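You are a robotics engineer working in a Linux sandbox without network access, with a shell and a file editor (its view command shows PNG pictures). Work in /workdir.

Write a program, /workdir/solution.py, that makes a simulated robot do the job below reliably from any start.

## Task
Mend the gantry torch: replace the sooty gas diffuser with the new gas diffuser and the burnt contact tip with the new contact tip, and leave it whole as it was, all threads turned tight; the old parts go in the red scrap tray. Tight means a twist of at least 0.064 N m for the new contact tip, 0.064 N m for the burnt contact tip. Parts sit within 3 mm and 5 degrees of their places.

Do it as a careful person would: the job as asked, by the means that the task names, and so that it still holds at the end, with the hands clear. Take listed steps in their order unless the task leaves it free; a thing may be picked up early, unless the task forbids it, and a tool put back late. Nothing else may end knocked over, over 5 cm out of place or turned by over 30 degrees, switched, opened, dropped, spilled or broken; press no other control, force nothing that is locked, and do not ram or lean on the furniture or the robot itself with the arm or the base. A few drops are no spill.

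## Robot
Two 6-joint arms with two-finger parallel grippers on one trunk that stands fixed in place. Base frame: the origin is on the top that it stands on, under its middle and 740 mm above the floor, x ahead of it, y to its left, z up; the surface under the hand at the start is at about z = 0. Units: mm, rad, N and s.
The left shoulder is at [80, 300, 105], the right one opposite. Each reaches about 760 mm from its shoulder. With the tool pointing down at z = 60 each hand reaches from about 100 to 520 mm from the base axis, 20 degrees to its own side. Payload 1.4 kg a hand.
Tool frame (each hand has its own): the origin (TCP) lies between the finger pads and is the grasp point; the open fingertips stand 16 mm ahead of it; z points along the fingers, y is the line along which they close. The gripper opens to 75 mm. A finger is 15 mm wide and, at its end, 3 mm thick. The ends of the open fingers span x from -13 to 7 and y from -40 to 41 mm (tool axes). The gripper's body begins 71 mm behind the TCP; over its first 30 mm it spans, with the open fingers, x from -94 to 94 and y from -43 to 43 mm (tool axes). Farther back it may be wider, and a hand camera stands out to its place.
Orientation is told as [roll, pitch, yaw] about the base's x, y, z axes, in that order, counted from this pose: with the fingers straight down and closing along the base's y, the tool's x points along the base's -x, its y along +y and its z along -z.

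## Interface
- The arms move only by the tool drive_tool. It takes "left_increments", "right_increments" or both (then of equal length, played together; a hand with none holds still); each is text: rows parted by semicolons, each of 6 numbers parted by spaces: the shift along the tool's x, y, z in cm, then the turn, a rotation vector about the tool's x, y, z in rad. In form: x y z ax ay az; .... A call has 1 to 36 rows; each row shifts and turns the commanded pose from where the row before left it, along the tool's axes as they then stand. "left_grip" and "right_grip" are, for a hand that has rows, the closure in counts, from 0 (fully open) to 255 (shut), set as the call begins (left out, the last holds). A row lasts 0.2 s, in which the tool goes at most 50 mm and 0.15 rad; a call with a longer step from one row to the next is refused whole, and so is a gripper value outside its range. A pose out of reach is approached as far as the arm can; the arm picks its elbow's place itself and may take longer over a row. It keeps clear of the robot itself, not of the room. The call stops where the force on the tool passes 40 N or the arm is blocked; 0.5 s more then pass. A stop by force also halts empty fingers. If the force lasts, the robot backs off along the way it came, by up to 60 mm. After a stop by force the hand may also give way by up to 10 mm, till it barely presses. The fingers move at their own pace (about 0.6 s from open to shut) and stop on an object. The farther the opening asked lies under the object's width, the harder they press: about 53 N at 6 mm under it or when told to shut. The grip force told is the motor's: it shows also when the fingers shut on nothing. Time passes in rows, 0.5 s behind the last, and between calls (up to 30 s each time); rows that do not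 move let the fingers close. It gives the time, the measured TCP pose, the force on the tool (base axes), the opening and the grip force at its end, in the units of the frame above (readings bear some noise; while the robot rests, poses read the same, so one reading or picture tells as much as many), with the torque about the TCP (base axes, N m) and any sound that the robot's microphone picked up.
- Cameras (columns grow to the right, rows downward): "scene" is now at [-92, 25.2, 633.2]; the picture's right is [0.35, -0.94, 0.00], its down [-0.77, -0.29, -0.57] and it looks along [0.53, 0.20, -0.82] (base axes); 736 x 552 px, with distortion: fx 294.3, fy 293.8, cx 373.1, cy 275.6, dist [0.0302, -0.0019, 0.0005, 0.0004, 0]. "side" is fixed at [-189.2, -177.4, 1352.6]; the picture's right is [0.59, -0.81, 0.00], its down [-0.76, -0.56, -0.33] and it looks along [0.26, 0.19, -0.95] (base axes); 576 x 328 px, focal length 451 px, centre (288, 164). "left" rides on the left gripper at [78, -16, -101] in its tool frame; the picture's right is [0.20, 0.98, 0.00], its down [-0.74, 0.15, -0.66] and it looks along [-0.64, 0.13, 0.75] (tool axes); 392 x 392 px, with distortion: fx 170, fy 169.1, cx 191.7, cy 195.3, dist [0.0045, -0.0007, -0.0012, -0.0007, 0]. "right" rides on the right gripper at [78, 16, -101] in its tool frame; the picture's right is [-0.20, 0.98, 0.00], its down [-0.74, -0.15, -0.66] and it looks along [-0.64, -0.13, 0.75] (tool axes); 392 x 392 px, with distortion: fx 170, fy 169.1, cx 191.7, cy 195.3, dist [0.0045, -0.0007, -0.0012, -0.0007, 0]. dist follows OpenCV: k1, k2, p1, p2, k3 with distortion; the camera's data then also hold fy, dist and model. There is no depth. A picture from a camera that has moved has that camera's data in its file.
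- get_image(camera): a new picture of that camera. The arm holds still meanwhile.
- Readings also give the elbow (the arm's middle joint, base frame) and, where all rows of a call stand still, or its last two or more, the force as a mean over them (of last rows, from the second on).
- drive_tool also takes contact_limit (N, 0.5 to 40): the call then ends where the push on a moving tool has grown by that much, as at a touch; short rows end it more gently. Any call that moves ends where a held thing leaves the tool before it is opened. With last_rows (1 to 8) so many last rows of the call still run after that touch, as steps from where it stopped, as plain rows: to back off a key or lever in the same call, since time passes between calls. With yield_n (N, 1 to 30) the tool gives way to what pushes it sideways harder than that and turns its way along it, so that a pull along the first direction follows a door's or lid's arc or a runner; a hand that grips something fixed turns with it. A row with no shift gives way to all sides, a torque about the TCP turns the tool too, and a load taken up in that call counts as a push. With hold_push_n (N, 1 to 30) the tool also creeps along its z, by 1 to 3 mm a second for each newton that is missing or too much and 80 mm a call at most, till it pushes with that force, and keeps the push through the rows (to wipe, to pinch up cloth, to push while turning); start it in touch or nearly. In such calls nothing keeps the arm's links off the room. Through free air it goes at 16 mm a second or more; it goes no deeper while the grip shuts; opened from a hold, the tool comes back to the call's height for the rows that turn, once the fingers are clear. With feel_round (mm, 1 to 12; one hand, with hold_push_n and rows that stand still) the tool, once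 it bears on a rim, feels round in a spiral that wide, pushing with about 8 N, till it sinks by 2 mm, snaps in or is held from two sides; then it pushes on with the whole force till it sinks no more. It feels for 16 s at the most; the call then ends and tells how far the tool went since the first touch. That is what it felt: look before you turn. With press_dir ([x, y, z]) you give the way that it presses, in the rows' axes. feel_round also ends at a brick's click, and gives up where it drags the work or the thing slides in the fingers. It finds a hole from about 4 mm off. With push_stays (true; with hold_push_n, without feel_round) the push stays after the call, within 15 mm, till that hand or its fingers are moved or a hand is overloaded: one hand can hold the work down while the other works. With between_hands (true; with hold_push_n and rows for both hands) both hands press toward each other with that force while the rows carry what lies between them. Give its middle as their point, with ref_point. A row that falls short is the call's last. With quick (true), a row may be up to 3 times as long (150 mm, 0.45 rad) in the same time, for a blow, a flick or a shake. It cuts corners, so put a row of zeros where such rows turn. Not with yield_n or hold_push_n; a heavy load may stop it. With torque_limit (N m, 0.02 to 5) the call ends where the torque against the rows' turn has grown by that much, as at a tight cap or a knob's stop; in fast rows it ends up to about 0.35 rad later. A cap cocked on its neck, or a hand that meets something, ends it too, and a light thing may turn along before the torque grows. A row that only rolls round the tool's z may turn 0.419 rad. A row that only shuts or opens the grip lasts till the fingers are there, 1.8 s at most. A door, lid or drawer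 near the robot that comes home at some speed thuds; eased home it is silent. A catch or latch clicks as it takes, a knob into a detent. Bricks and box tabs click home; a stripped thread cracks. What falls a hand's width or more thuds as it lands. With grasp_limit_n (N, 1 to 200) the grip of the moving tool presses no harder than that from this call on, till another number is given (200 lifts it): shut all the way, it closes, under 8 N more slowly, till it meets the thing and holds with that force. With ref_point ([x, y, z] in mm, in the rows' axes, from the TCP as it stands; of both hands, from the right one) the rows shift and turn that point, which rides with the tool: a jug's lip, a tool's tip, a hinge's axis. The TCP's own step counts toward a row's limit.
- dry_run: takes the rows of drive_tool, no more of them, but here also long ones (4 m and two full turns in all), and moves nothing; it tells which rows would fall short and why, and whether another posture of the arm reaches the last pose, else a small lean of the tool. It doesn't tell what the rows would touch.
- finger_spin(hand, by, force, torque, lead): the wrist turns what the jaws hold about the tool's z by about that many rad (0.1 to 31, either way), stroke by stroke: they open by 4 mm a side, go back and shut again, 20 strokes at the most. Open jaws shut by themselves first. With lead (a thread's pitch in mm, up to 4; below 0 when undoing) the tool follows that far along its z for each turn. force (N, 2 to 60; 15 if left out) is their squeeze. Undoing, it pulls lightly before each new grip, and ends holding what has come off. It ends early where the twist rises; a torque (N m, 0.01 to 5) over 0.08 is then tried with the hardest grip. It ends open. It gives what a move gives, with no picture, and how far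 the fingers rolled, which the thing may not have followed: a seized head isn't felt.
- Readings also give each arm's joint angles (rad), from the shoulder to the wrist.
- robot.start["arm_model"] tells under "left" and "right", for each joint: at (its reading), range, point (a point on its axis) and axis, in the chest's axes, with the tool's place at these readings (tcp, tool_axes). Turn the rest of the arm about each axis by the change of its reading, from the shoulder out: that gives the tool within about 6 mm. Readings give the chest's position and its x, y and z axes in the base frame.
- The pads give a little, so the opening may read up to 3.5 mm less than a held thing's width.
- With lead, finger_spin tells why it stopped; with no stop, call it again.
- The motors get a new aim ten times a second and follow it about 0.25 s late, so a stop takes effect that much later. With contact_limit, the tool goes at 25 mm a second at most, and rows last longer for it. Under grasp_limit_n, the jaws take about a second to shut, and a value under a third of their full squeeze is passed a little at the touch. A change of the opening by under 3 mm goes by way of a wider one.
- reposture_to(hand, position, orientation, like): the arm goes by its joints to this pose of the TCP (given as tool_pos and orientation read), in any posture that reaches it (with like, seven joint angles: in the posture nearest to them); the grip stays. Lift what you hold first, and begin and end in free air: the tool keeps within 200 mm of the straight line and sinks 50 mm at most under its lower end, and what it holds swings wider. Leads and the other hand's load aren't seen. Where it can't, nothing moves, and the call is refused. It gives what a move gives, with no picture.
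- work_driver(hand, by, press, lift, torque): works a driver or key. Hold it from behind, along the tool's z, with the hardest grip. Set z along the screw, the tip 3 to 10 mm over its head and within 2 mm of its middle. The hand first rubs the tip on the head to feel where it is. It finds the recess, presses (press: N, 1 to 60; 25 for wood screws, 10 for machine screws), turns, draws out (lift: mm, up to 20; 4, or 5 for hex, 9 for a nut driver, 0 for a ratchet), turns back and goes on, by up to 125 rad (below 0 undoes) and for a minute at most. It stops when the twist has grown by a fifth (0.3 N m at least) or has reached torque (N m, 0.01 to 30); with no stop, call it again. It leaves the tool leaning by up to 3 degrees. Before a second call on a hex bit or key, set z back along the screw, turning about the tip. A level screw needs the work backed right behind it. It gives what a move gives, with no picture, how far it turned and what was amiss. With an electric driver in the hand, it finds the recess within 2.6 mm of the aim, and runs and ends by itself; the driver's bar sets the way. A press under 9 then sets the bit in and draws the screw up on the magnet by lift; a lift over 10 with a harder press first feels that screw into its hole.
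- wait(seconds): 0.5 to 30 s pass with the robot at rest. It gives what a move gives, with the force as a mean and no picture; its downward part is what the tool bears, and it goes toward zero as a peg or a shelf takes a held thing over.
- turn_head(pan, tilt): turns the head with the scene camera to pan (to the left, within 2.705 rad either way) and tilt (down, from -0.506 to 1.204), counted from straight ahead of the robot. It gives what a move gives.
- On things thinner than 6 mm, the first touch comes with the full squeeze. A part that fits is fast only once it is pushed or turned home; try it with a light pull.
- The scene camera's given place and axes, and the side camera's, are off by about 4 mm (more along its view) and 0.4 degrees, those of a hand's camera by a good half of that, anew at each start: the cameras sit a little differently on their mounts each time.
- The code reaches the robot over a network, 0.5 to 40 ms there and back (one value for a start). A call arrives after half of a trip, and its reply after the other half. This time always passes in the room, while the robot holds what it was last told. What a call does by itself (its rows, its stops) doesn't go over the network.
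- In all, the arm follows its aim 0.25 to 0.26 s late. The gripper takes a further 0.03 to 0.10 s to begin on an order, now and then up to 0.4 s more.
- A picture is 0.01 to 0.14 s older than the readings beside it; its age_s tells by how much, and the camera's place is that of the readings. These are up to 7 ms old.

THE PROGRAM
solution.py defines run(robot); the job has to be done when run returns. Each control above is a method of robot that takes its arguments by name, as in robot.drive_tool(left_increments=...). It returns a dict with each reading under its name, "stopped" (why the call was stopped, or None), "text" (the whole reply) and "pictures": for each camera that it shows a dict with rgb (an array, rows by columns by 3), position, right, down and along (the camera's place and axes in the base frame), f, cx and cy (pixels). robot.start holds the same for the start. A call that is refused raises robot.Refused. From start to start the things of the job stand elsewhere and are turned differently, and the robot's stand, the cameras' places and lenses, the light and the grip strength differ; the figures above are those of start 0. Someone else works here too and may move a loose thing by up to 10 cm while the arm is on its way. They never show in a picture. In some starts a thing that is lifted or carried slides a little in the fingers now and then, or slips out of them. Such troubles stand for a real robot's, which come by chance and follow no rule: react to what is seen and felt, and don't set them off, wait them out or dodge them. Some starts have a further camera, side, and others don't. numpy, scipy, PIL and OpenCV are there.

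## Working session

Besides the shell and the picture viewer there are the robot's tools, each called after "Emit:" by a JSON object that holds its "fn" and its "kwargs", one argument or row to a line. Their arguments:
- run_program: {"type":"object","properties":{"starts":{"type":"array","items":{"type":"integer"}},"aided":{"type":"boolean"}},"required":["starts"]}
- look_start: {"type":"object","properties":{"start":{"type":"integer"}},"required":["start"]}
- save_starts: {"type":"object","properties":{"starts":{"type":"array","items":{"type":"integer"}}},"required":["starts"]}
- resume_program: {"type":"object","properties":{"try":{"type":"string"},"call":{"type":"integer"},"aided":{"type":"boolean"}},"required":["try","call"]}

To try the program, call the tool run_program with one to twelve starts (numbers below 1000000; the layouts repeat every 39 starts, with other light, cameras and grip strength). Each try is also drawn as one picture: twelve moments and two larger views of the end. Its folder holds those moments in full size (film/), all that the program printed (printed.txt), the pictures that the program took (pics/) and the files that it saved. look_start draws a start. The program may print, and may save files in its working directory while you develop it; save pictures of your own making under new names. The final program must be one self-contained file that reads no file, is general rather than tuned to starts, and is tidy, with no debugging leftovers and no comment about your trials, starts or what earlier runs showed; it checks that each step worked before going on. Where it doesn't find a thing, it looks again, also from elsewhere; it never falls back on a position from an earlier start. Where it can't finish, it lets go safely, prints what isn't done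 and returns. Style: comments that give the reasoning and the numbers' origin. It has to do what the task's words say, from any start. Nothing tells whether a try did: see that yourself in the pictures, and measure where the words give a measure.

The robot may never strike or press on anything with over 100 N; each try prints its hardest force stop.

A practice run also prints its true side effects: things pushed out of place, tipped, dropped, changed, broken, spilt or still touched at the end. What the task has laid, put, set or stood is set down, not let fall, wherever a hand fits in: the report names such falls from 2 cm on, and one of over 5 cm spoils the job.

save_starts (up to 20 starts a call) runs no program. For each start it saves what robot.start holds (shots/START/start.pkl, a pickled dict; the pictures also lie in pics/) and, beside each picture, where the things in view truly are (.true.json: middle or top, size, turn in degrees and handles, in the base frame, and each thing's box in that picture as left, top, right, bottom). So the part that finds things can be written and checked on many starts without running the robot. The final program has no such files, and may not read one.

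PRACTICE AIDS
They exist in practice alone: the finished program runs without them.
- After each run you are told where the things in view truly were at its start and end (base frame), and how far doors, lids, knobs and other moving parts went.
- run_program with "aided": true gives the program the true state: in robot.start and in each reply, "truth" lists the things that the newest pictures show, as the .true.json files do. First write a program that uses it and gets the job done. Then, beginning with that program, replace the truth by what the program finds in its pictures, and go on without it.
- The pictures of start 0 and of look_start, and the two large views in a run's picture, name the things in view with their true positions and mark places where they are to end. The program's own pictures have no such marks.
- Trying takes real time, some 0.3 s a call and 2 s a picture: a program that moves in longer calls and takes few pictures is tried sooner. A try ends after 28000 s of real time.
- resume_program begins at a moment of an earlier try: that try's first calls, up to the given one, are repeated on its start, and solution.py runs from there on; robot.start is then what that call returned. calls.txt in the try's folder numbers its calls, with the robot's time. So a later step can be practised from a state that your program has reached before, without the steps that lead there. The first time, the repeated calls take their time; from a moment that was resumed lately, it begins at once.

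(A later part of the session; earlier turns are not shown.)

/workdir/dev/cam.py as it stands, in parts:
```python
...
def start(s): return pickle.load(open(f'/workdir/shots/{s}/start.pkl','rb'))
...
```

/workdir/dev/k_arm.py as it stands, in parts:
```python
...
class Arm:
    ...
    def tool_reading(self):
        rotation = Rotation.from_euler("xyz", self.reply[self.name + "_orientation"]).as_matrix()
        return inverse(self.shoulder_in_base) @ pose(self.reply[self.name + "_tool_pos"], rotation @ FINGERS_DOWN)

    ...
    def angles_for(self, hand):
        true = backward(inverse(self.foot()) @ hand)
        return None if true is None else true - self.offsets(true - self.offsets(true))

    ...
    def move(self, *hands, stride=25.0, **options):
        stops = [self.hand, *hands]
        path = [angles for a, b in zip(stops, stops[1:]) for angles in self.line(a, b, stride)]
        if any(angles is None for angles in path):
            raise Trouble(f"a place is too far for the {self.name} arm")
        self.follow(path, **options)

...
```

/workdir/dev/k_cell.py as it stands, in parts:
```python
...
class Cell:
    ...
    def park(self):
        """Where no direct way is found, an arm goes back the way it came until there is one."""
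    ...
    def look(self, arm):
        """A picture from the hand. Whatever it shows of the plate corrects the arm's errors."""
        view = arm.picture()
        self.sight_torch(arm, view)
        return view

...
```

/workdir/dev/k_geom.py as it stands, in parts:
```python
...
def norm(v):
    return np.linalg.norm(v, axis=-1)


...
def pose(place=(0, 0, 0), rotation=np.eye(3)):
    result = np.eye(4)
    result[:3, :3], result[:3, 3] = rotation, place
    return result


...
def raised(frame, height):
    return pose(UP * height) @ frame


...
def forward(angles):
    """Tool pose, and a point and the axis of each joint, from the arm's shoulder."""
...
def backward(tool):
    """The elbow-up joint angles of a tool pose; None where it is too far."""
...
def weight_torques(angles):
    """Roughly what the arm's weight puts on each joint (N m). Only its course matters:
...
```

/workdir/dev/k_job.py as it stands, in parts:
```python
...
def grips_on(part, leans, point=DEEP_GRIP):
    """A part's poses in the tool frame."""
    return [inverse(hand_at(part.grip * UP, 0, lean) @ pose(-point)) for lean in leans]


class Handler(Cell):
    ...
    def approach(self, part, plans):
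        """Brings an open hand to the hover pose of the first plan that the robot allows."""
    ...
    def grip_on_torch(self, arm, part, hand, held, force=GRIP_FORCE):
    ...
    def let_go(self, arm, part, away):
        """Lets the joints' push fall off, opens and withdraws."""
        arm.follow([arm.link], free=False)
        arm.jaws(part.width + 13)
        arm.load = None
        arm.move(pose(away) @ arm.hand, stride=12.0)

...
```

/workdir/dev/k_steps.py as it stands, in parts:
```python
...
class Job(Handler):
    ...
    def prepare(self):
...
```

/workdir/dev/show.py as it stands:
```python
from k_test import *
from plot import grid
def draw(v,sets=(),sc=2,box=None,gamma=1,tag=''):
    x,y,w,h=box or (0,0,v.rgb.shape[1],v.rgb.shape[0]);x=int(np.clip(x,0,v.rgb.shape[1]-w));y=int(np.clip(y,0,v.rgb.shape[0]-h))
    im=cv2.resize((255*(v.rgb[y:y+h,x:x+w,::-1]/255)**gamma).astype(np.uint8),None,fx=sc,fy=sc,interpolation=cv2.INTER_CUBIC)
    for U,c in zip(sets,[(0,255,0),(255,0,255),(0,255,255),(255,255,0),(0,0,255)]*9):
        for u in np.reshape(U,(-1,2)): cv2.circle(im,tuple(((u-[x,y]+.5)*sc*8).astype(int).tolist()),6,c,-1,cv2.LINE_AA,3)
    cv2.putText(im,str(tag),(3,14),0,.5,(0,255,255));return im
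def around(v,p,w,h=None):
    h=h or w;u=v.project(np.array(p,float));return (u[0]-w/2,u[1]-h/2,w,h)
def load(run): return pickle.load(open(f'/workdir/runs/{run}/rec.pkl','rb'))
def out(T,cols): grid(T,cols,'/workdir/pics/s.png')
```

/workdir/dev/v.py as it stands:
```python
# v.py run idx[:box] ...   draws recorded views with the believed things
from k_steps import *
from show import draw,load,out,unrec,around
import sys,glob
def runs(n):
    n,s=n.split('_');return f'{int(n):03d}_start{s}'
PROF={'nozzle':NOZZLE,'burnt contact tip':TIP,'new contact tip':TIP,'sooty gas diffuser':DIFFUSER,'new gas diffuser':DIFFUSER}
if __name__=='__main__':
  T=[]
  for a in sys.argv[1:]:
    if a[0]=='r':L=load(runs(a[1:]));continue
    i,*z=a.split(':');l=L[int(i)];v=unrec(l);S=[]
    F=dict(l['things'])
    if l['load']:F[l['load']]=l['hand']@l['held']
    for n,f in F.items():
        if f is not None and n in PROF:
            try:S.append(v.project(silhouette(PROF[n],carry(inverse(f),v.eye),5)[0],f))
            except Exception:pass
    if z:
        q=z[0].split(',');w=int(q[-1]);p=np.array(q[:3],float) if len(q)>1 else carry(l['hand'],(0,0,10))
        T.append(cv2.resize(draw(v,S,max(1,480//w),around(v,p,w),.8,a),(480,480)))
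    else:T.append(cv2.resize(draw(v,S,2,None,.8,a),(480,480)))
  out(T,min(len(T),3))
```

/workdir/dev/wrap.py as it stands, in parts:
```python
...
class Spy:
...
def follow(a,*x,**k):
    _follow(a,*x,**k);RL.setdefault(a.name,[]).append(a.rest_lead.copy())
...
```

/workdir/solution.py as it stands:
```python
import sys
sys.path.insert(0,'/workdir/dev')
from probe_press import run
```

Emit:
{"fn": "run_program", "kwargs": {
  "starts": [112,113,115,99],
  "aided": true
}}

```text
start 112: the program ran to its end; ended at 106 s after 47 calls; force stops 0; side effects: tn nozzle is still touched; picture: runs/046_start112/film.png
truly, at the start (base frame, mm): new gas diffuser middle [328.0, -175.0, 10.0], turned -65.0 degrees; new contact tip middle [352.0, 18.0, 23.0], turned -160.0 degrees; long copper nozzle middle [280.0, -40.0, 103.0], turned -90.0 degrees; scrap top [270.0, 260.0, 4.0], turned -90.0 degrees; red scrap tray middle [270.0, 260.0, 16.0], turned -90.0 degrees; leaflet middle [517.0, -22.0, 133.0], turned -77.0 degrees
truly, at the end (base frame, mm): new gas diffuser middle [328.0, -175.0, 10.0], turned -65.0 degrees; new contact tip middle [352.0, 18.0, 23.0], turned -160.0 degrees; long copper nozzle middle [278.0, -41.0, 197.0], turned -90.0 degrees; sooty gas diffuser middle [280.0, -40.0, 89.0], turned -90.0 degrees; burnt contact tip middle [280.0, -40.0, 117.0], turned -90.0 degrees; scrap top [270.0, 260.0, 4.0], turned -90.0 degrees; red scrap tray middle [270.0, 260.0, 16.0], turned -90.0 degrees; leaflet middle [517.0, -22.0, 133.0], turned -77.0 degrees
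trouble the nozzle can't be brought to its place

start 113: the program ran to its end; ended at 226 s after 107 calls; force stops 0; side effects: tn nozzle is still touched; picture: runs/046_start113/film.png
truly, at the start (base frame, mm): new gas diffuser middle [293.0, -234.0, 10.0], turned -131.0 degrees; new contact tip middle [261.0, -144.0, 31.0], turned -171.0 degrees; long copper nozzle middle [280.0, -140.0, 103.0], turned -90.0 degrees; scrap top [270.0, 160.0, 4.0], turned -90.0 degrees; red scrap tray middle [270.0, 160.0, 16.0], turned -90.0 degrees; leaflet middle [515.0, -10.0, 133.0], turned -81.0 degrees
truly, at the end (base frame, mm): new gas diffuser middle [293.0, -234.0, 10.0], turned -131.0 degrees; new contact tip middle [261.0, -144.0, 31.0], turned -171.0 degrees; long copper nozzle middle [282.0, -140.0, 201.0], turned -89.0 degrees; sooty gas diffuser middle [280.0, -140.0, 89.0], turned -89.0 degrees; burnt contact tip middle [280.0, -140.0, 117.0], turned -90.0 degrees; scrap top [270.0, 160.0, 4.0], turned -90.0 degrees; leaflet middle [515.0, -10.0, 133.0], turned -81.0 degrees; red scrap tray middle [270.0, 160.0, 16.0], turned -90.0 degrees
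t0 s0.0 r h29 -2,0,4/-3 -1,-0,6/-4 -2,0,11/-4 -4,0,12/-6 -5,-2,16/-7 -8,-1,18/-8 -7,-0,21/-8 -10,-1,24/-9 [  1.   1. 107.] 2
trouble the nozzle can't be brought to its place

start 115: the program ran to its end; ended at 583 s after 284 calls; force stops 0; side effects: none; picture: runs/046_start115/film.png
truly, at the start (base frame, mm): new gas diffuser middle [352.0, -25.0, 10.0], turned 109.0 degrees; new contact tip middle [312.0, -187.0, 23.0], turned -20.0 degrees; long copper nozzle middle [280.0, -40.0, 103.0], turned -90.0 degrees; burnt contact tip middle [280.0, -40.0, 117.0], turned -90.0 degrees; scrap top [270.0, 260.0, 4.0], turned -90.0 degrees; red scrap tray middle [270.0, 260.0, 16.0], turned -90.0 degrees; leaflet middle [514.0, 97.0, 133.0], turned -88.0 degrees
truly, at the end (base frame, mm): new gas diffuser middle [352.0, -25.0, 10.0], turned 109.0 degrees; new contact tip middle [312.0, -187.0, 23.0], turned -20.0 degrees; long copper nozzle middle [280.0, -40.0, 103.0], turned -90.0 degrees; burnt contact tip middle [280.0, -40.0, 117.0], turned -90.0 degrees; scrap top [270.0, 260.0, 4.0], turned -90.0 degrees; red scrap tray middle [270.0, 260.0, 16.0], turned -90.0 degrees; leaflet middle [514.0, 97.0, 133.0], turned -88.0 degrees
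t0 s0.0 r h44 1,-1,7/-0 -1,-0,6/-2 -2,-0,9/-3 -4,-0,10/-4 -3,-0,12/-5* -4,1,14/-5 [  1.   0. 103.] 1
t1 s1.5 r h45 2,-0,8/-2 -4,-1,5/-2 -1,-1,8/-2 -3,0,9/-2 -3,-1,11/-2 -4,-0,14/-2 -4,0,13/-2* -0,1,17/-3 [  1.   0. 104.] 3
t0 s1.5 r h44 1,-0,5/-0 -0,0,10/-1 -2,2,7/-2 -1,0,9/-3* 0,0,12/-5 [  0.   0. 103.] 0
t1 s1.5 r h44 4,1,7/-1 -2,-1,5/-1 -0,-1,11/-1 -1,0,8/-1* -2,-0,12/-2 [  0.   0. 103.] 1
t0 s1.5 r h45 -3,0,6/-3 -0,1,8/-4 0,0,9/-6* -3,-1,9/-6 [  0.   0. 103.] 0

start 99: the program ran to its end; ended at 703 s after 335 calls; force stops 0; side effects: tn diffuser old broken; picture: runs/046_start99/film.png
truly, at the start (base frame, mm): new gas diffuser middle [147.0, 83.0, 10.0], turned 8.0 degrees; new contact tip middle [347.0, -121.0, 23.0], turned 115.0 degrees; long copper nozzle middle [280.0, 10.0, 103.0], turned -90.0 degrees; scrap top [270.0, 310.0, 4.0], turned -90.0 degrees; red scrap tray middle [270.0, 310.0, 16.0], turned -90.0 degrees; leaflet middle [503.0, 37.0, 133.0], turned -83.0 degrees
truly, at the end (base frame, mm): new gas diffuser middle [147.0, 83.0, 10.0], turned 8.0 degrees; new contact tip middle [347.0, -121.0, 23.0], turned 115.0 degrees; long copper nozzle middle [282.0, 8.0, 106.0], turned -81.0 degrees; sooty gas diffuser middle [-5590.0, -4548.0, -60738.0], turned -132.0 degrees; scrap top [270.0, 310.0, 4.0], turned -90.0 degrees; red scrap tray middle [270.0, 310.0, 16.0], turned -90.0 degrees
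t0 s0.0 l h-60 2,-0,6/-1 0,-0,6/-3 3,-0,9/-3 1,0,12/-4 -3,-1,10/-6 -4,-0,16/-6 -4,0,18/-8 -7,0,17/-8 [  1.  -1. 107.] 2
t1 s1.5 l h-60 2,-1,6/-1 -1,-1,3/-1 -1,-0,7/-2 0,0,9/-2 -3,-0,9/-2 -3,-1,11/-2 -3,-1,14/-2 -2,-0,17/-3 [  0.  -2. 107.] 3
t0 s1.5 l h-59 1,-0,5/-1 0,-1,7/-2 0,0,7/-3 -1,-0,10/-4 -2,-0,12/-6 -2,-0,14/-8 -3,0,15/-10 -4,-1,16/-12 [  1.  -1. 107.] 2
t1 s1.5 l h-59 2,-1,5/-1 -2,0,5/-1 -1,1,7/-2 -3,-1,9/-2 -2,1,12/-2 -5,-1,10/-2 -3,-1,12/-3 -4,-1,14/-3 [  1.  -1. 108.] 3
t0 s1.5 l h-60 -3,0,3/-3 3,-0,7/-4 -1,1,6/-4 1,-0,10/-5 -4,0,9/-7 -1,-1,13/-9 -4,-0,13/-11 -3,-1,14/-14 [  2.  -2. 106.] 4
```

```bash
cd /workdir/dev; grep -v "sees \|settle" ../runs/046_start99/log.txt | sed -n '8,75p' | cut -c1-170 | uniq; python3 - <<'E'
import pickle
S=pickle.load(open('/workdir/shots/0/start.pkl','rb'))
for j in S['arm_model']['right']['joints'] if isinstance(S['arm_model']['right'],dict) and 'joints' in S['arm_model']['right'] else [S['arm_model']['right']]:print(j)
E
```

```text
  31   76 sight_torch #6 True l [-78.   38.8 147.1] h14 l0.44 o75.0 sd0.4
  36   93 approach nozzle cost6 op45 arc0 l [ -1.2  -0.5 222.6] h-60 l0.30 o46.1
  37   93 sight_torch #7 True l [ -1.9  -1.  222. ] h-60 l0.30 o46.1 sd0.3
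  44  107 shut_on l [ -1.3   3.3 125.7] h-60 l0.28 o27.7 F[-0.1 -0.1 -0.2]
  45  110    !! drive_tool ['heard: pop'] None
  45  110 lift l [ -3.    4.7 219.5] h-59 l0.27 o27.7
  48  112 sight_torch #8 True l [ -3.6   4.6 220.3] h-59 l0.27 o27.7 sd0.3 load err [-0.   0.7  0.6]
  48  112 measure_load [ 0.6 -0.3  1.9 -0.4 -0.2 -0. ] 85 -> err [0.2 0.2 2.5]
  48  112 bring l [ -3.6   4.6 220.3] h-59 l0.27 o27.7 goal [ 0.  0. 65.]
  50  114 sight_torch #9 True l [ -3.8   4.8 198.1] h-60 l0.26 o27.7 sd0.3 load err [0.9 0.6 2.2]
  66  141 foot_height [-0.8 -0.1 97.4] F[ 0.8 -0.6  0.4]
  66  141 foot_height [-1.8  1.1 98.8] F[ 0.8 -0.6  0.4]
  70  148 foot_height [ -0.5  -0.3 103.2] F[-1.8  2.1  0.3]
  81  165 foot_height [  0.3  -0.5 103.1] F[-0.5  1.1  1.5]
  85  172 foot_height [ -0.5   0.3 102.9] F[-1.   0.4  2.9]
  91  182 foot_height [-1.3  0.5 93. ] F[ 1.4 -1.7 -0.3]
  92  185 foot_height [-1.9  1.5 78.9] F[ 0.5 -0.6  1.8]
  92  185 let_go l [ -3.1   3.9 136.3] h-59 l0.28 o27.7 foot [-1.9  1.5 78.9] F[ 0.5 -0.6  1.8]
 100  206 approach nozzle cost3 op45 arc0 l [ -1.7   1.2 232.6] h-60 l0.43 o45.6
 101  206 sight_torch #10 True l [ -2.2   1.  232.7] h-60 l0.43 o45.6 sd0.4
 105  215 shut_on l [ -2.3   3.3 134.4] h-60 l0.42 o27.4 F[ 0.3 -0.6 -0.2]
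 113  237 let_go l [ -0.8   0.7 126.3] h-60 l0.51 o27.4 foot  F[-3.2  6.1 16.7]
 122  258 approach nozzle cost6 op45 arc0 l [ -1.1  -0.4 220.5] h-60 l0.29 o45.4
 123  258 sight_torch #11 True l [ -1.2  -0.5 220.3] h-60 l0.29 o45.4 sd0.3
 126  266 shut_on l [ -2.    2.5 123. ] h-59 l0.28 o27.7 F[0.1 0.7 0.2]
 127  269 lift l [ -1.4   3.  218.9] h-60 l0.26 o27.7
 129  271    !! drive_tool ['heard: crash'] None
 130  271 sight_torch #12 True l [ -1.3   2.6 216.8] h-60 l0.26 o27.7 sd0.3 load err [-0.8  2.1 -3.2]
 130  271 measure_load [ 0.8 -0.3  5.3 -0.1 -0.1  0. ] 67 -> err [-0.6  1.3  2.1]
 130  271 bring l [ -1.3   2.6 216.8] h-60 l0.26 o27.7 goal [ 0.  0. 65.]
 132  274 sight_torch #13 True l [ -2.5   3.5 193.9] h-59 l0.26 o27.7 sd0.2 load err [-0.9  1.3  2.1]
 138  284 foot_height [ 0.   1.  89.8] F[-0.3 -0.3 -1.9]
 139  287 foot_height [-2.   0.4 76.9] F[-0.1 -0.2 -0.2]
 139  287 let_go l [ -3.9   4.1 129.5] h-60 l0.28 o27.7 foot [-2.   0.4 76.9] F[-0.1 -0.2 -0.2]
 147  307 approach nozzle cost3 op45 arc0 l [ -3.    2.3 230.8] h-60 l0.42 o45.8
 148  307 sight_torch #14 True l [ -2.8   2.5 230.8] h-60 l0.42 o45.8 sd0.3
 152  316 shut_on l [ -1.9   3.6 134.6] h-60 l0.42 o27.3 F[-0.6 -0.6 -0.2]
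 160  338 let_go l [ -2.6  -1.6 126.7] h-59 l0.45 o27.3 foot  F[-1.1  1.1 17. ]
 169  360 approach nozzle cost6 op45 arc0 l [  1.2   1.3 221.7] h-60 l0.30 o45.4
 170  360 sight_torch #15 True l [  0.9   1.  221.6] h-60 l0.30 o45.4 sd0.3
 174  369 shut_on l [ -1.5   2.9 123.6] h-59 l0.28 o27.8 F[-0.1  0.  -0.3]
 175  372 lift l [ -0.4   2.7 218.7] h-59 l0.27 o27.8
 178  374 sight_torch #16 True l [ -2.    4.5 216. ] h-59 l0.26 o27.8 sd0.3 load err [-1.6  1.9 -3.7]
 178  374 measure_load [ 0.8 -0.3  5.8 -0.1 -0.1 -0. ] 62 -> err [-1.3  1.1  2.1]
 178  374 bring l [ -2.    4.5 216. ] h-59 l0.26 o27.8 goal [ 0.  0. 65.]
 180  376 sight_torch #17 True l [ -3.4   4.8 194.8] h-59 l0.27 o27.8 sd0.2 load err [-0.6  1.4  1.9]
 190  394 foot_height [ 1.2 -0.6 91.5] F[ 0.4  1.  -2. ]
 191  396 foot_height [ 0.4 -0.4 80.7] F[-1.   1.4  2.2]
 198  408 foot_height [ 1.  -0.7 90.4] F[ 2.5 -3.2  1.2]
 199  411 foot_height [-1.1  0.9 77.2] F[-0.9 -1.3  0.9]
 199  411 let_go l [ -3.1   4.7 130. ] h-59 l0.28 o27.8 foot [-1.1  0.9 77.2] F[-0.9 -1.3  0.9]
 207  431 approach nozzle cost3 op45 arc0 l [ -2.5   0.3 232.9] h-60 l0.43 o45.6
 208  431 sight_torch #18 True l [ -2.2   0.5 233.1] h-60 l0.43 o45.6 sd0.3
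 214  444 shut_on l [ -1.1   4.1 134.6] h-59 l0.42 o27.4 F[ 0.6 -0.1 -0.1]
 222  466 let_go l [ -1.6  -1.  126.6] h-60 l0.54 o27.4 foot  F[-2.7  3.1 15.6]
 231  488 approach nozzle cost7 op45 arc0 l [ -1.3  -0.9 222.1] h-60 l0.30 o45.4
{'at': [0.01082, 0.44576, 0.0, 1.28945, 1.40935, 1.55456, 0.01676], 'range': [[-2.58309, 3.01942], [-1.53589, 2.05949], [0.0, 0.0], [0.03491, 3.05433], [-1.53589, 1.53589], [0.03491, 3.10669], [-2.05949, 2.05949]], 'point': [[60.0, -300.0, -40.9], [80.0, -299.8, 0.0], [80.0, -299.8, 0.0], [193.8, -298.5, 238.2], [445.3, -295.8, 257.4], [484.6, -295.4, 183.3], [445.0, -295.3, 148.1]], 'axis': [[0.0, 0.0, 1.0], [-0.0108, 0.9999, 0.0], [0.0, 0.0, 0.0], [-0.0108, 0.9999, 0.0], [-0.0108, 0.9999, 0.0], [-0.9999, -0.0108, 0.0029], [-0.0031, 0.0162, -0.9999]], 'slides': [False, False, False, False, False, False, False], 'tcp': [400.6, -292.9, 17.2], 'tool_axes': [[-1.0, 0.0061, 0.0032], [0.0061, 0.9999, 0.0161], [-0.0031, 0.0162, -0.9999]]}
```

View /workdir/runs/046_start99/film.png

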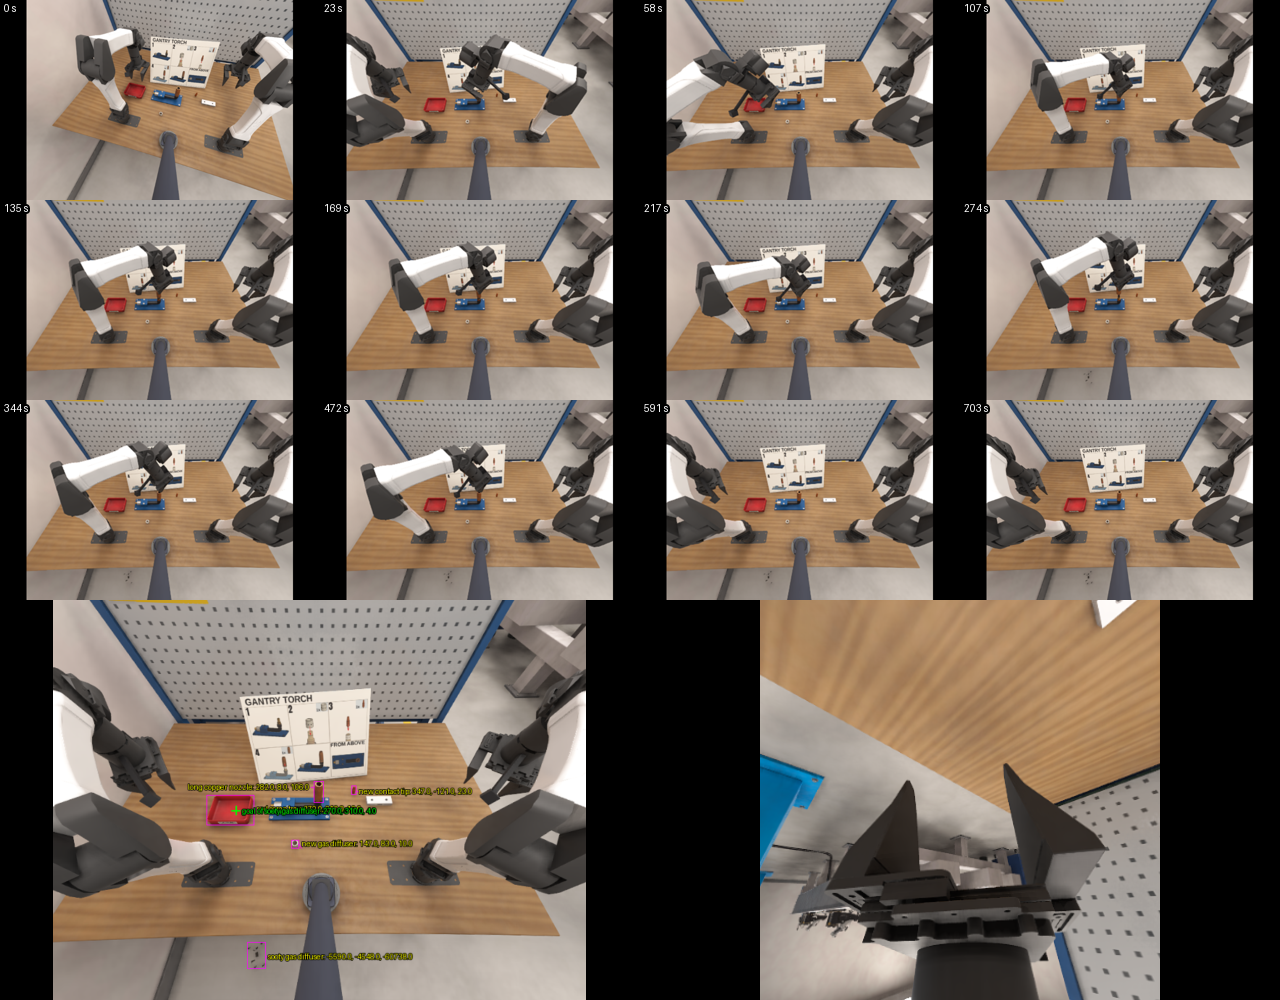

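```bash
cd /workdir/dev; cat > probe_k.py <<'E'
from wrap import *
import wrap
D=[]
_take=Arm.take
def take(a,r):
    _take(a,r);D.append((a.name,a.command.copy(),backward(a.tool_reading()),np.array(r[a.name+'_ft_force']),np.array(r[a.name+'_ft_torque'])))
Arm.take=take
def probe(j):
    j.prepare();part=j.nozzle
    for lean in .42,.28:
        j.park();part.frame=part.home
        plans=j.plans(part, grips_on(part, (lean,)), lambda arm: [part.home])
        if not plans:continue
        plan = j.approach(part, plans)
        arm, hand = plan.arm, plan.way.hand
        j.look(arm);j.grip_on_torch(arm, part, hand, plan.held, 40)
        for d in (0,0,-10),(0,0,-20),(0,0,-30),(8,0,-20),(-8,0,-20),(0,8,-20),(0,-8,-20):
            arm.move(pose(d)@hand,stride=6.,free=False)
        for k in range(6):
            for s in 1,-1:
                arm.follow([arm.angles_for(raised(hand,-8))+s*np.eye(6)[k]*(.02 if k<3 else .05)],free=False)
        j.let_go(arm,part,55*UP)
    j.park()
def run(robot):
    wrap.LOG=open('log.txt','w')
    j=J[0]=Job(Spy(robot));j.lost_over_torch=False
    for t in robot.start.get('truth') or []:
        if t['name']=='long copper nozzle':j.N=np.array(t['centre'])*FLAT
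    try:probe(j)
    except Trouble as e:print('trouble',e)
    pickle.dump(D,open('k.pkl','wb'))
E
printf "import sys\nsys.path.insert(0,'/workdir/dev')\nfrom probe_k import run\n" > ../solution.py; python3 v.py r44_103 12:0,0,90,70 15:0,0,90,70 19:0,0,90,70 r44_98 19:0,0,90,70 r45_99 12:0,0,90,70  19:0,0,90,70
```

```text
(no output)
```

Emit:
{"fn": "run_program", "kwargs": {
  "starts": [99,113],
  "aided": true
}}

```text
start 99: the program ran to its end; ended at 219 s after 101 calls; force stops 0; side effects: none; picture: runs/047_start99/film.png
truly, at the start (base frame, mm): new gas diffuser middle [147.0, 83.0, 10.0], turned 8.0 degrees; new contact tip middle [347.0, -121.0, 23.0], turned 115.0 degrees; long copper nozzle middle [280.0, 10.0, 103.0], turned -90.0 degrees; scrap top [270.0, 310.0, 4.0], turned -90.0 degrees; red scrap tray middle [270.0, 310.0, 16.0], turned -90.0 degrees; leaflet middle [503.0, 37.0, 133.0], turned -83.0 degrees
truly, at the end (base frame, mm): new gas diffuser middle [147.0, 83.0, 10.0], turned 8.0 degrees; new contact tip middle [347.0, -121.0, 23.0], turned 115.0 degrees; long copper nozzle middle [281.0, 9.0, 103.0], turned -92.0 degrees; burnt contact tip middle [280.0, 10.0, 117.0], turned -90.0 degrees; scrap top [270.0, 310.0, 4.0], turned -90.0 degrees; red scrap tray middle [270.0, 310.0, 16.0], turned -90.0 degrees

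start 113: the program ran to its end; ended at 237 s after 111 calls; force stops 0; side effects: none; picture: runs/047_start113/film.png
truly, at the start (base frame, mm): new gas diffuser middle [293.0, -234.0, 10.0], turned -131.0 degrees; new contact tip middle [261.0, -144.0, 31.0], turned -171.0 degrees; long copper nozzle middle [280.0, -140.0, 103.0], turned -90.0 degrees; scrap top [270.0, 160.0, 4.0], turned -90.0 degrees; red scrap tray middle [270.0, 160.0, 16.0], turned -90.0 degrees; leaflet middle [515.0, -10.0, 133.0], turned -81.0 degrees
truly, at the end (base frame, mm): new gas diffuser middle [293.0, -234.0, 10.0], turned -131.0 degrees; new contact tip middle [261.0, -144.0, 31.0], turned -171.0 degrees; long copper nozzle middle [281.0, -139.0, 103.0], turned -94.0 degrees; scrap top [270.0, 160.0, 4.0], turned -90.0 degrees; red scrap tray middle [270.0, 160.0, 16.0], turned -90.0 degrees
```

View /workdir/pics/s.png

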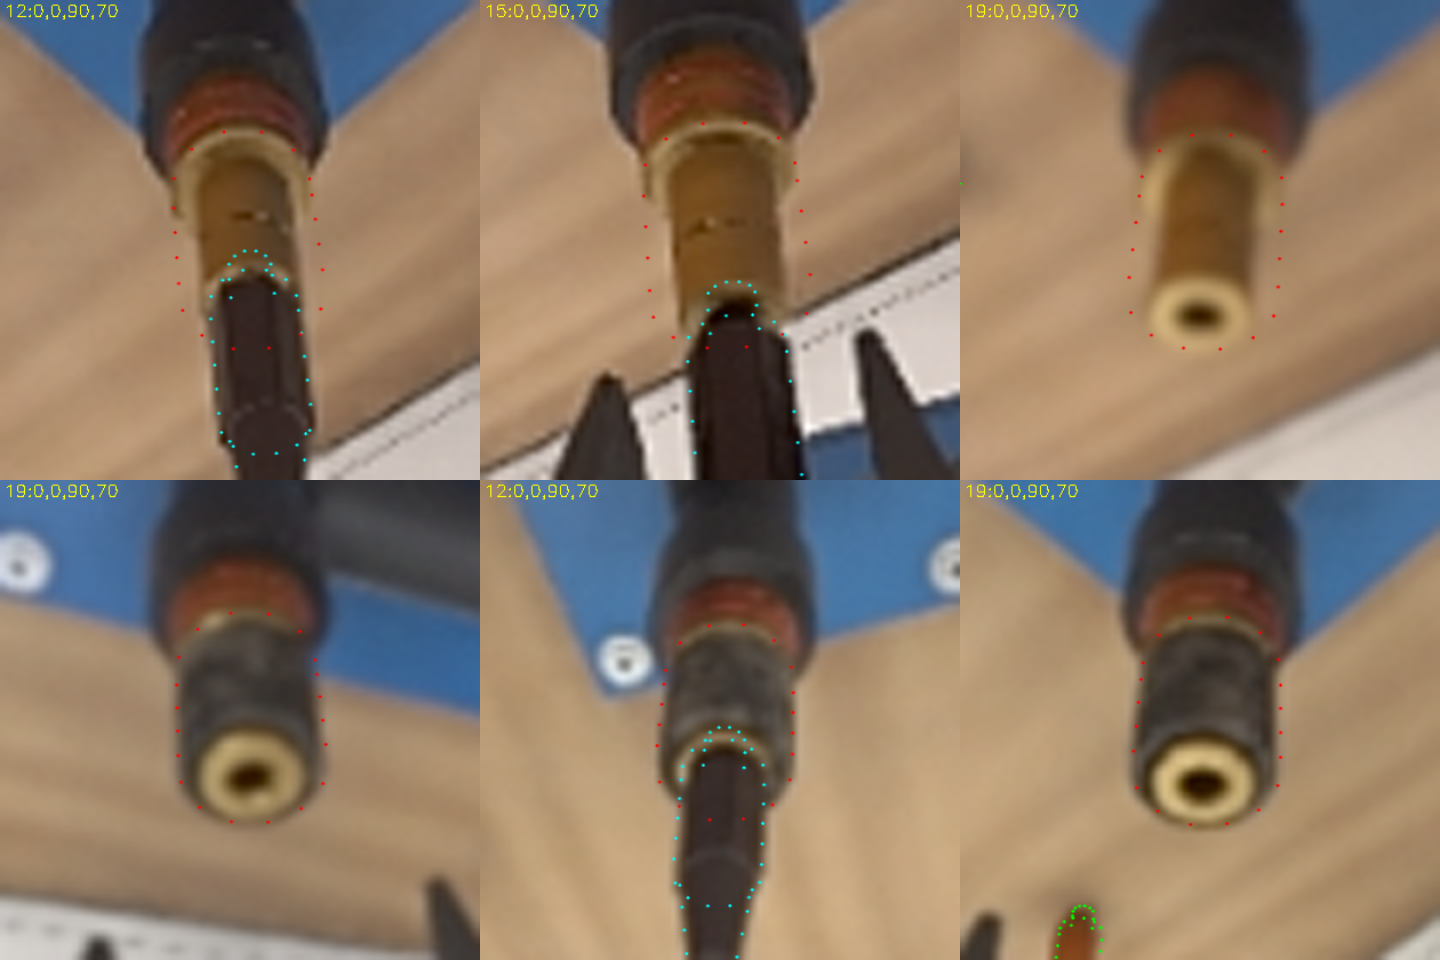

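```bash
cd /workdir/dev; cat > t25.py <<'E'
from k_steps import *
import pickle
np.set_printoptions(precision=2,suppress=True,linewidth=200)
for s in 99,113:
  D=pickle.load(open(f'/workdir/runs/047_start{s}/k.pkl','rb'))
  for name in 'left','right':
    X=[];Y=[];W=[]
    for n,c,m,F,T in D:
        if n!=name:continue
        tool,p,a=forward(m)
        tau=dot(np.cross(tool[:3,3]-p,F)*1e-3+T,a);X.append(m-c);Y.append(tau);W.append(weight_torques(m))
    X,Y,W=map(np.array,(X,Y,W))
    if len(X)<40:continue
    for k in range(6):
        A=np.c_[X[:,k],np.ones(len(X)),W[:,k]+1e-9];co,res,*_=np.linalg.lstsq(A,Y[:,k],rcond=None)
        print(s,name,k,len(X),co,'res %.3f'%np.std(Y[:,k]-A@co),'range',np.ptp(X[:,k]).round(3),np.ptp(Y[:,k]).round(2))
E
python3 t25.py
```

```text
99 left 0 71 [35.71  0.03  0.  ] res 0.238 range 0.014 1.63
99 left 1 71 [65.3   0.58 -0.17] res 0.764 range 0.071 5.72
99 left 2 71 [79.08 -0.78  0.11] res 0.438 range 0.061 4.55
99 left 3 71 [-4.4   0.    0.07] res 0.407 range 0.098 2.11
99 left 4 71 [ 6.69 -0.01 -0.48] res 0.093 range 0.09 0.68
99 left 5 71 [4.95 0.01 0.  ] res 0.048 range 0.054 0.47
113 right 0 74 [13.28  0.02  0.  ] res 0.208 range 0.018 1.03
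113 right 1 74 [81.2   0.52 -0.17] res 0.584 range 0.073 5.31
113 right 2 74 [70.59  3.85 -0.8 ] res 0.466 range 0.073 5.44
113 right 3 74 [ 2.88  0.06 -0.02] res 0.293 range 0.104 1.55
113 right 4 74 [ 5.12  0.03 -0.46] res 0.125 range 0.092 0.62
113 right 5 74 [5.58 0.   0.  ] res 0.045 range 0.06 0.41
```

```bash
cd /workdir/dev; cat > t25.py <<'E'
from k_steps import *
import pickle
np.set_printoptions(precision=2,suppress=True,linewidth=200)
for s,name in (113,'right'),:
  D=pickle.load(open(f'/workdir/runs/047_start{s}/k.pkl','rb'))
  for n,c,m,F,T in D:
        if n!=name or norm(F)<5:continue
        tool,p,a=forward(m)
        tau=dot(np.cross(tool[:3,3]-p,F)*1e-3+T,a)
        print(np.round((m-c)*1e3).astype(int),tau,F.round(0),T,'q3 %.2f'%m[3])
E
python3 t25.py
```

```text
[  4  -3 -26  34   2   1] [ 0.08 -1.65 -2.14 -0.35  0.08 -0.02] [0. 0. 7.] [-0.07  0.08  0.01] q3 0.93
[  3 -27 -37  44   1   0] [ 0.04 -3.37 -3.65 -0.12  0.07  0.02] [-2. -1. 14.] [-0.11  0.1   0.03] q3 0.90
[  5 -46 -47  56   0   0] [-0.01 -4.14 -3.43  0.62  0.01 -0.01] [-6. -4. 16.] [-0.06 -0.06 -0.04] q3 0.87
[  4 -43 -27  54  18  -4] [ 0.39 -3.5  -3.07  0.2   0.28 -0.04] [-5. -2. 13.] [ 0.03 -0.18  0.  ] q3 0.90
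[  4 -33 -24   4 -17   9] [-0.2  -2.37 -1.8   0.49 -0.05  0.05] [-3. -4.  9.] [0.08 0.01 0.04] q3 0.86
[  0 -40 -26  46 -14  11] [-0.03 -3.23 -2.74  0.4   0.04  0.02] [-4. -3. 12.] [0.04 0.   0.02] q3 0.89
[ 13 -24 -33  18   8 -19] [ 0.52 -3.16 -3.29 -0.12  0.32 -0.11] [-4.  0. 13.] [-0.11 -0.05 -0.05] q3 0.87
[  4 -11  -5   3  20   1] [ 0.34 -1.24 -0.67  0.31  0.19  0.02] [-3. -1.  4.] [ 0.08 -0.2   0.04] q3 0.90
[  3 -30  -6   4   3   1] [ 0.02 -1.8  -1.4   0.21 -0.    0.07] [-2. -2.  6.] [ 0.05 -0.14  0.05] q3 0.90
[  4 -18 -18  -3  -3  -4] [ 0.46 -1.71 -1.59  0.13  0.24 -0.09] [-3.  0.  7.] [-0.09 -0.03 -0.05] q3 0.90
[  3  -9  -8 -42  -1  -1] [ 0.04 -1.59 -2.29 -0.83  0.04  0.02] [1. 1. 6.] [ 0.09 -0.15  0.04] q3 0.91
[ 7 -8 -8 55  0 -2] [-0.38 -1.5  -1.62 -0.01 -0.21  0.1 ] [ 0. -2.  6.] [-0.07  0.1   0.05] q3 0.91
[ 8 -8 -8  5 43 -4] [ 0.07 -1.38 -1.3   0.04  0.19 -0.01] [-1. -1.  5.] [0.14 0.06 0.06] q3 0.91
[  3  -7 -10   7   5 -32] [ 0.08 -1.29 -1.33 -0.09  0.13 -0.19] [-1.  0.  5.] [ 0.05 -0.03 -0.15] q3 0.91
[ 3 -8 -8  7 -4 28] [-0.01 -1.45 -1.51 -0.07 -0.1   0.22] [-0. -1.  6.] [-0.08 -0.06  0.17] q3 0.91
[  4  -2 -26  32  -4   5] [ 0.28 -1.95 -2.65 -0.56  0.17 -0.03] [1. 2. 8.] [-0.1   0.02  0.02] q3 1.07
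[  6 -24 -41  51  -5   2] [ 0.09 -3.29 -3.96 -0.47  0.06  0.03] [ 1.  1. 14.] [-0.14  0.04  0.05] q3 1.04
[  0 -55 -45  57   1   3] [ 0.45 -4.74 -4.2   0.51  0.32 -0.05] [-5. -1. 19.] [-0.08 -0.08  0.01] q3 1.01
[  7 -39 -26  57  10  -4] [ 0.36 -3.29 -2.68  0.47  0.21 -0.  ] [-4. -1. 12.] [-0.04 -0.16  0.03] q3 1.05
[  1 -32 -27  13 -14   9] [-0.15 -2.48 -1.89  0.5   0.02  0.07] [-2. -3. 10.] [ 0.11 -0.01  0.06] q3 1.01
[ -4 -41 -22  47 -13  11] [-0.4  -3.59 -2.57  0.72 -0.19  0.15] [-3. -5. 13.] [ 0.14 -0.19  0.07] q3 1.04
[  5 -17 -42  33  19  -9] [ 0.26 -3.18 -3.74 -0.41  0.19 -0.05] [-0.  1. 13.] [-0.16  0.    0.  ] q3 1.03
[ 4 -9 -6 11 19  3] [ 0.22 -1.41 -1.35 -0.01  0.12  0.02] [-1.  0.  5.] [-0.01 -0.1   0.04] q3 1.05
[  1 -27  -7  11   6  -1] [ 0.03 -1.78 -1.49  0.25  0.02  0.01] [-2. -1.  7.] [-0.03 -0.06  0.01] q3 1.05
[ -1 -17 -18   5   1  -1] [ 0.42 -1.57 -1.73 -0.07  0.28 -0.1 ] [-1.  1.  7.] [-0.08  0.03 -0.02] q3 1.05
[ 3 -8 -9 62 -1 -3] [ 0.09 -1.22 -1.34 -0.02  0.02 -0.03] [-0.  0.  5.] [-0.12  0.01 -0.02] q3 1.05
[ 3 -9 -7 11 44  0] [ 0.25 -1.24 -1.74 -0.37  0.31 -0.07] [1. 2. 5.] [0.06 0.13 0.02] q3 1.05
[  1  -8  -8  12   4 -24] [ 0.22 -1.32 -1.26  0.    0.14 -0.15] [-1.  1.  5.] [-0.03 -0.1  -0.12] q3 1.05
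[ 4 -8 -7 11 -5 26] [ 0.4  -1.53 -1.74 -0.28  0.2   0.13] [-0.  1.  6.] [ 0.02 -0.1   0.18] q3 1.05
```

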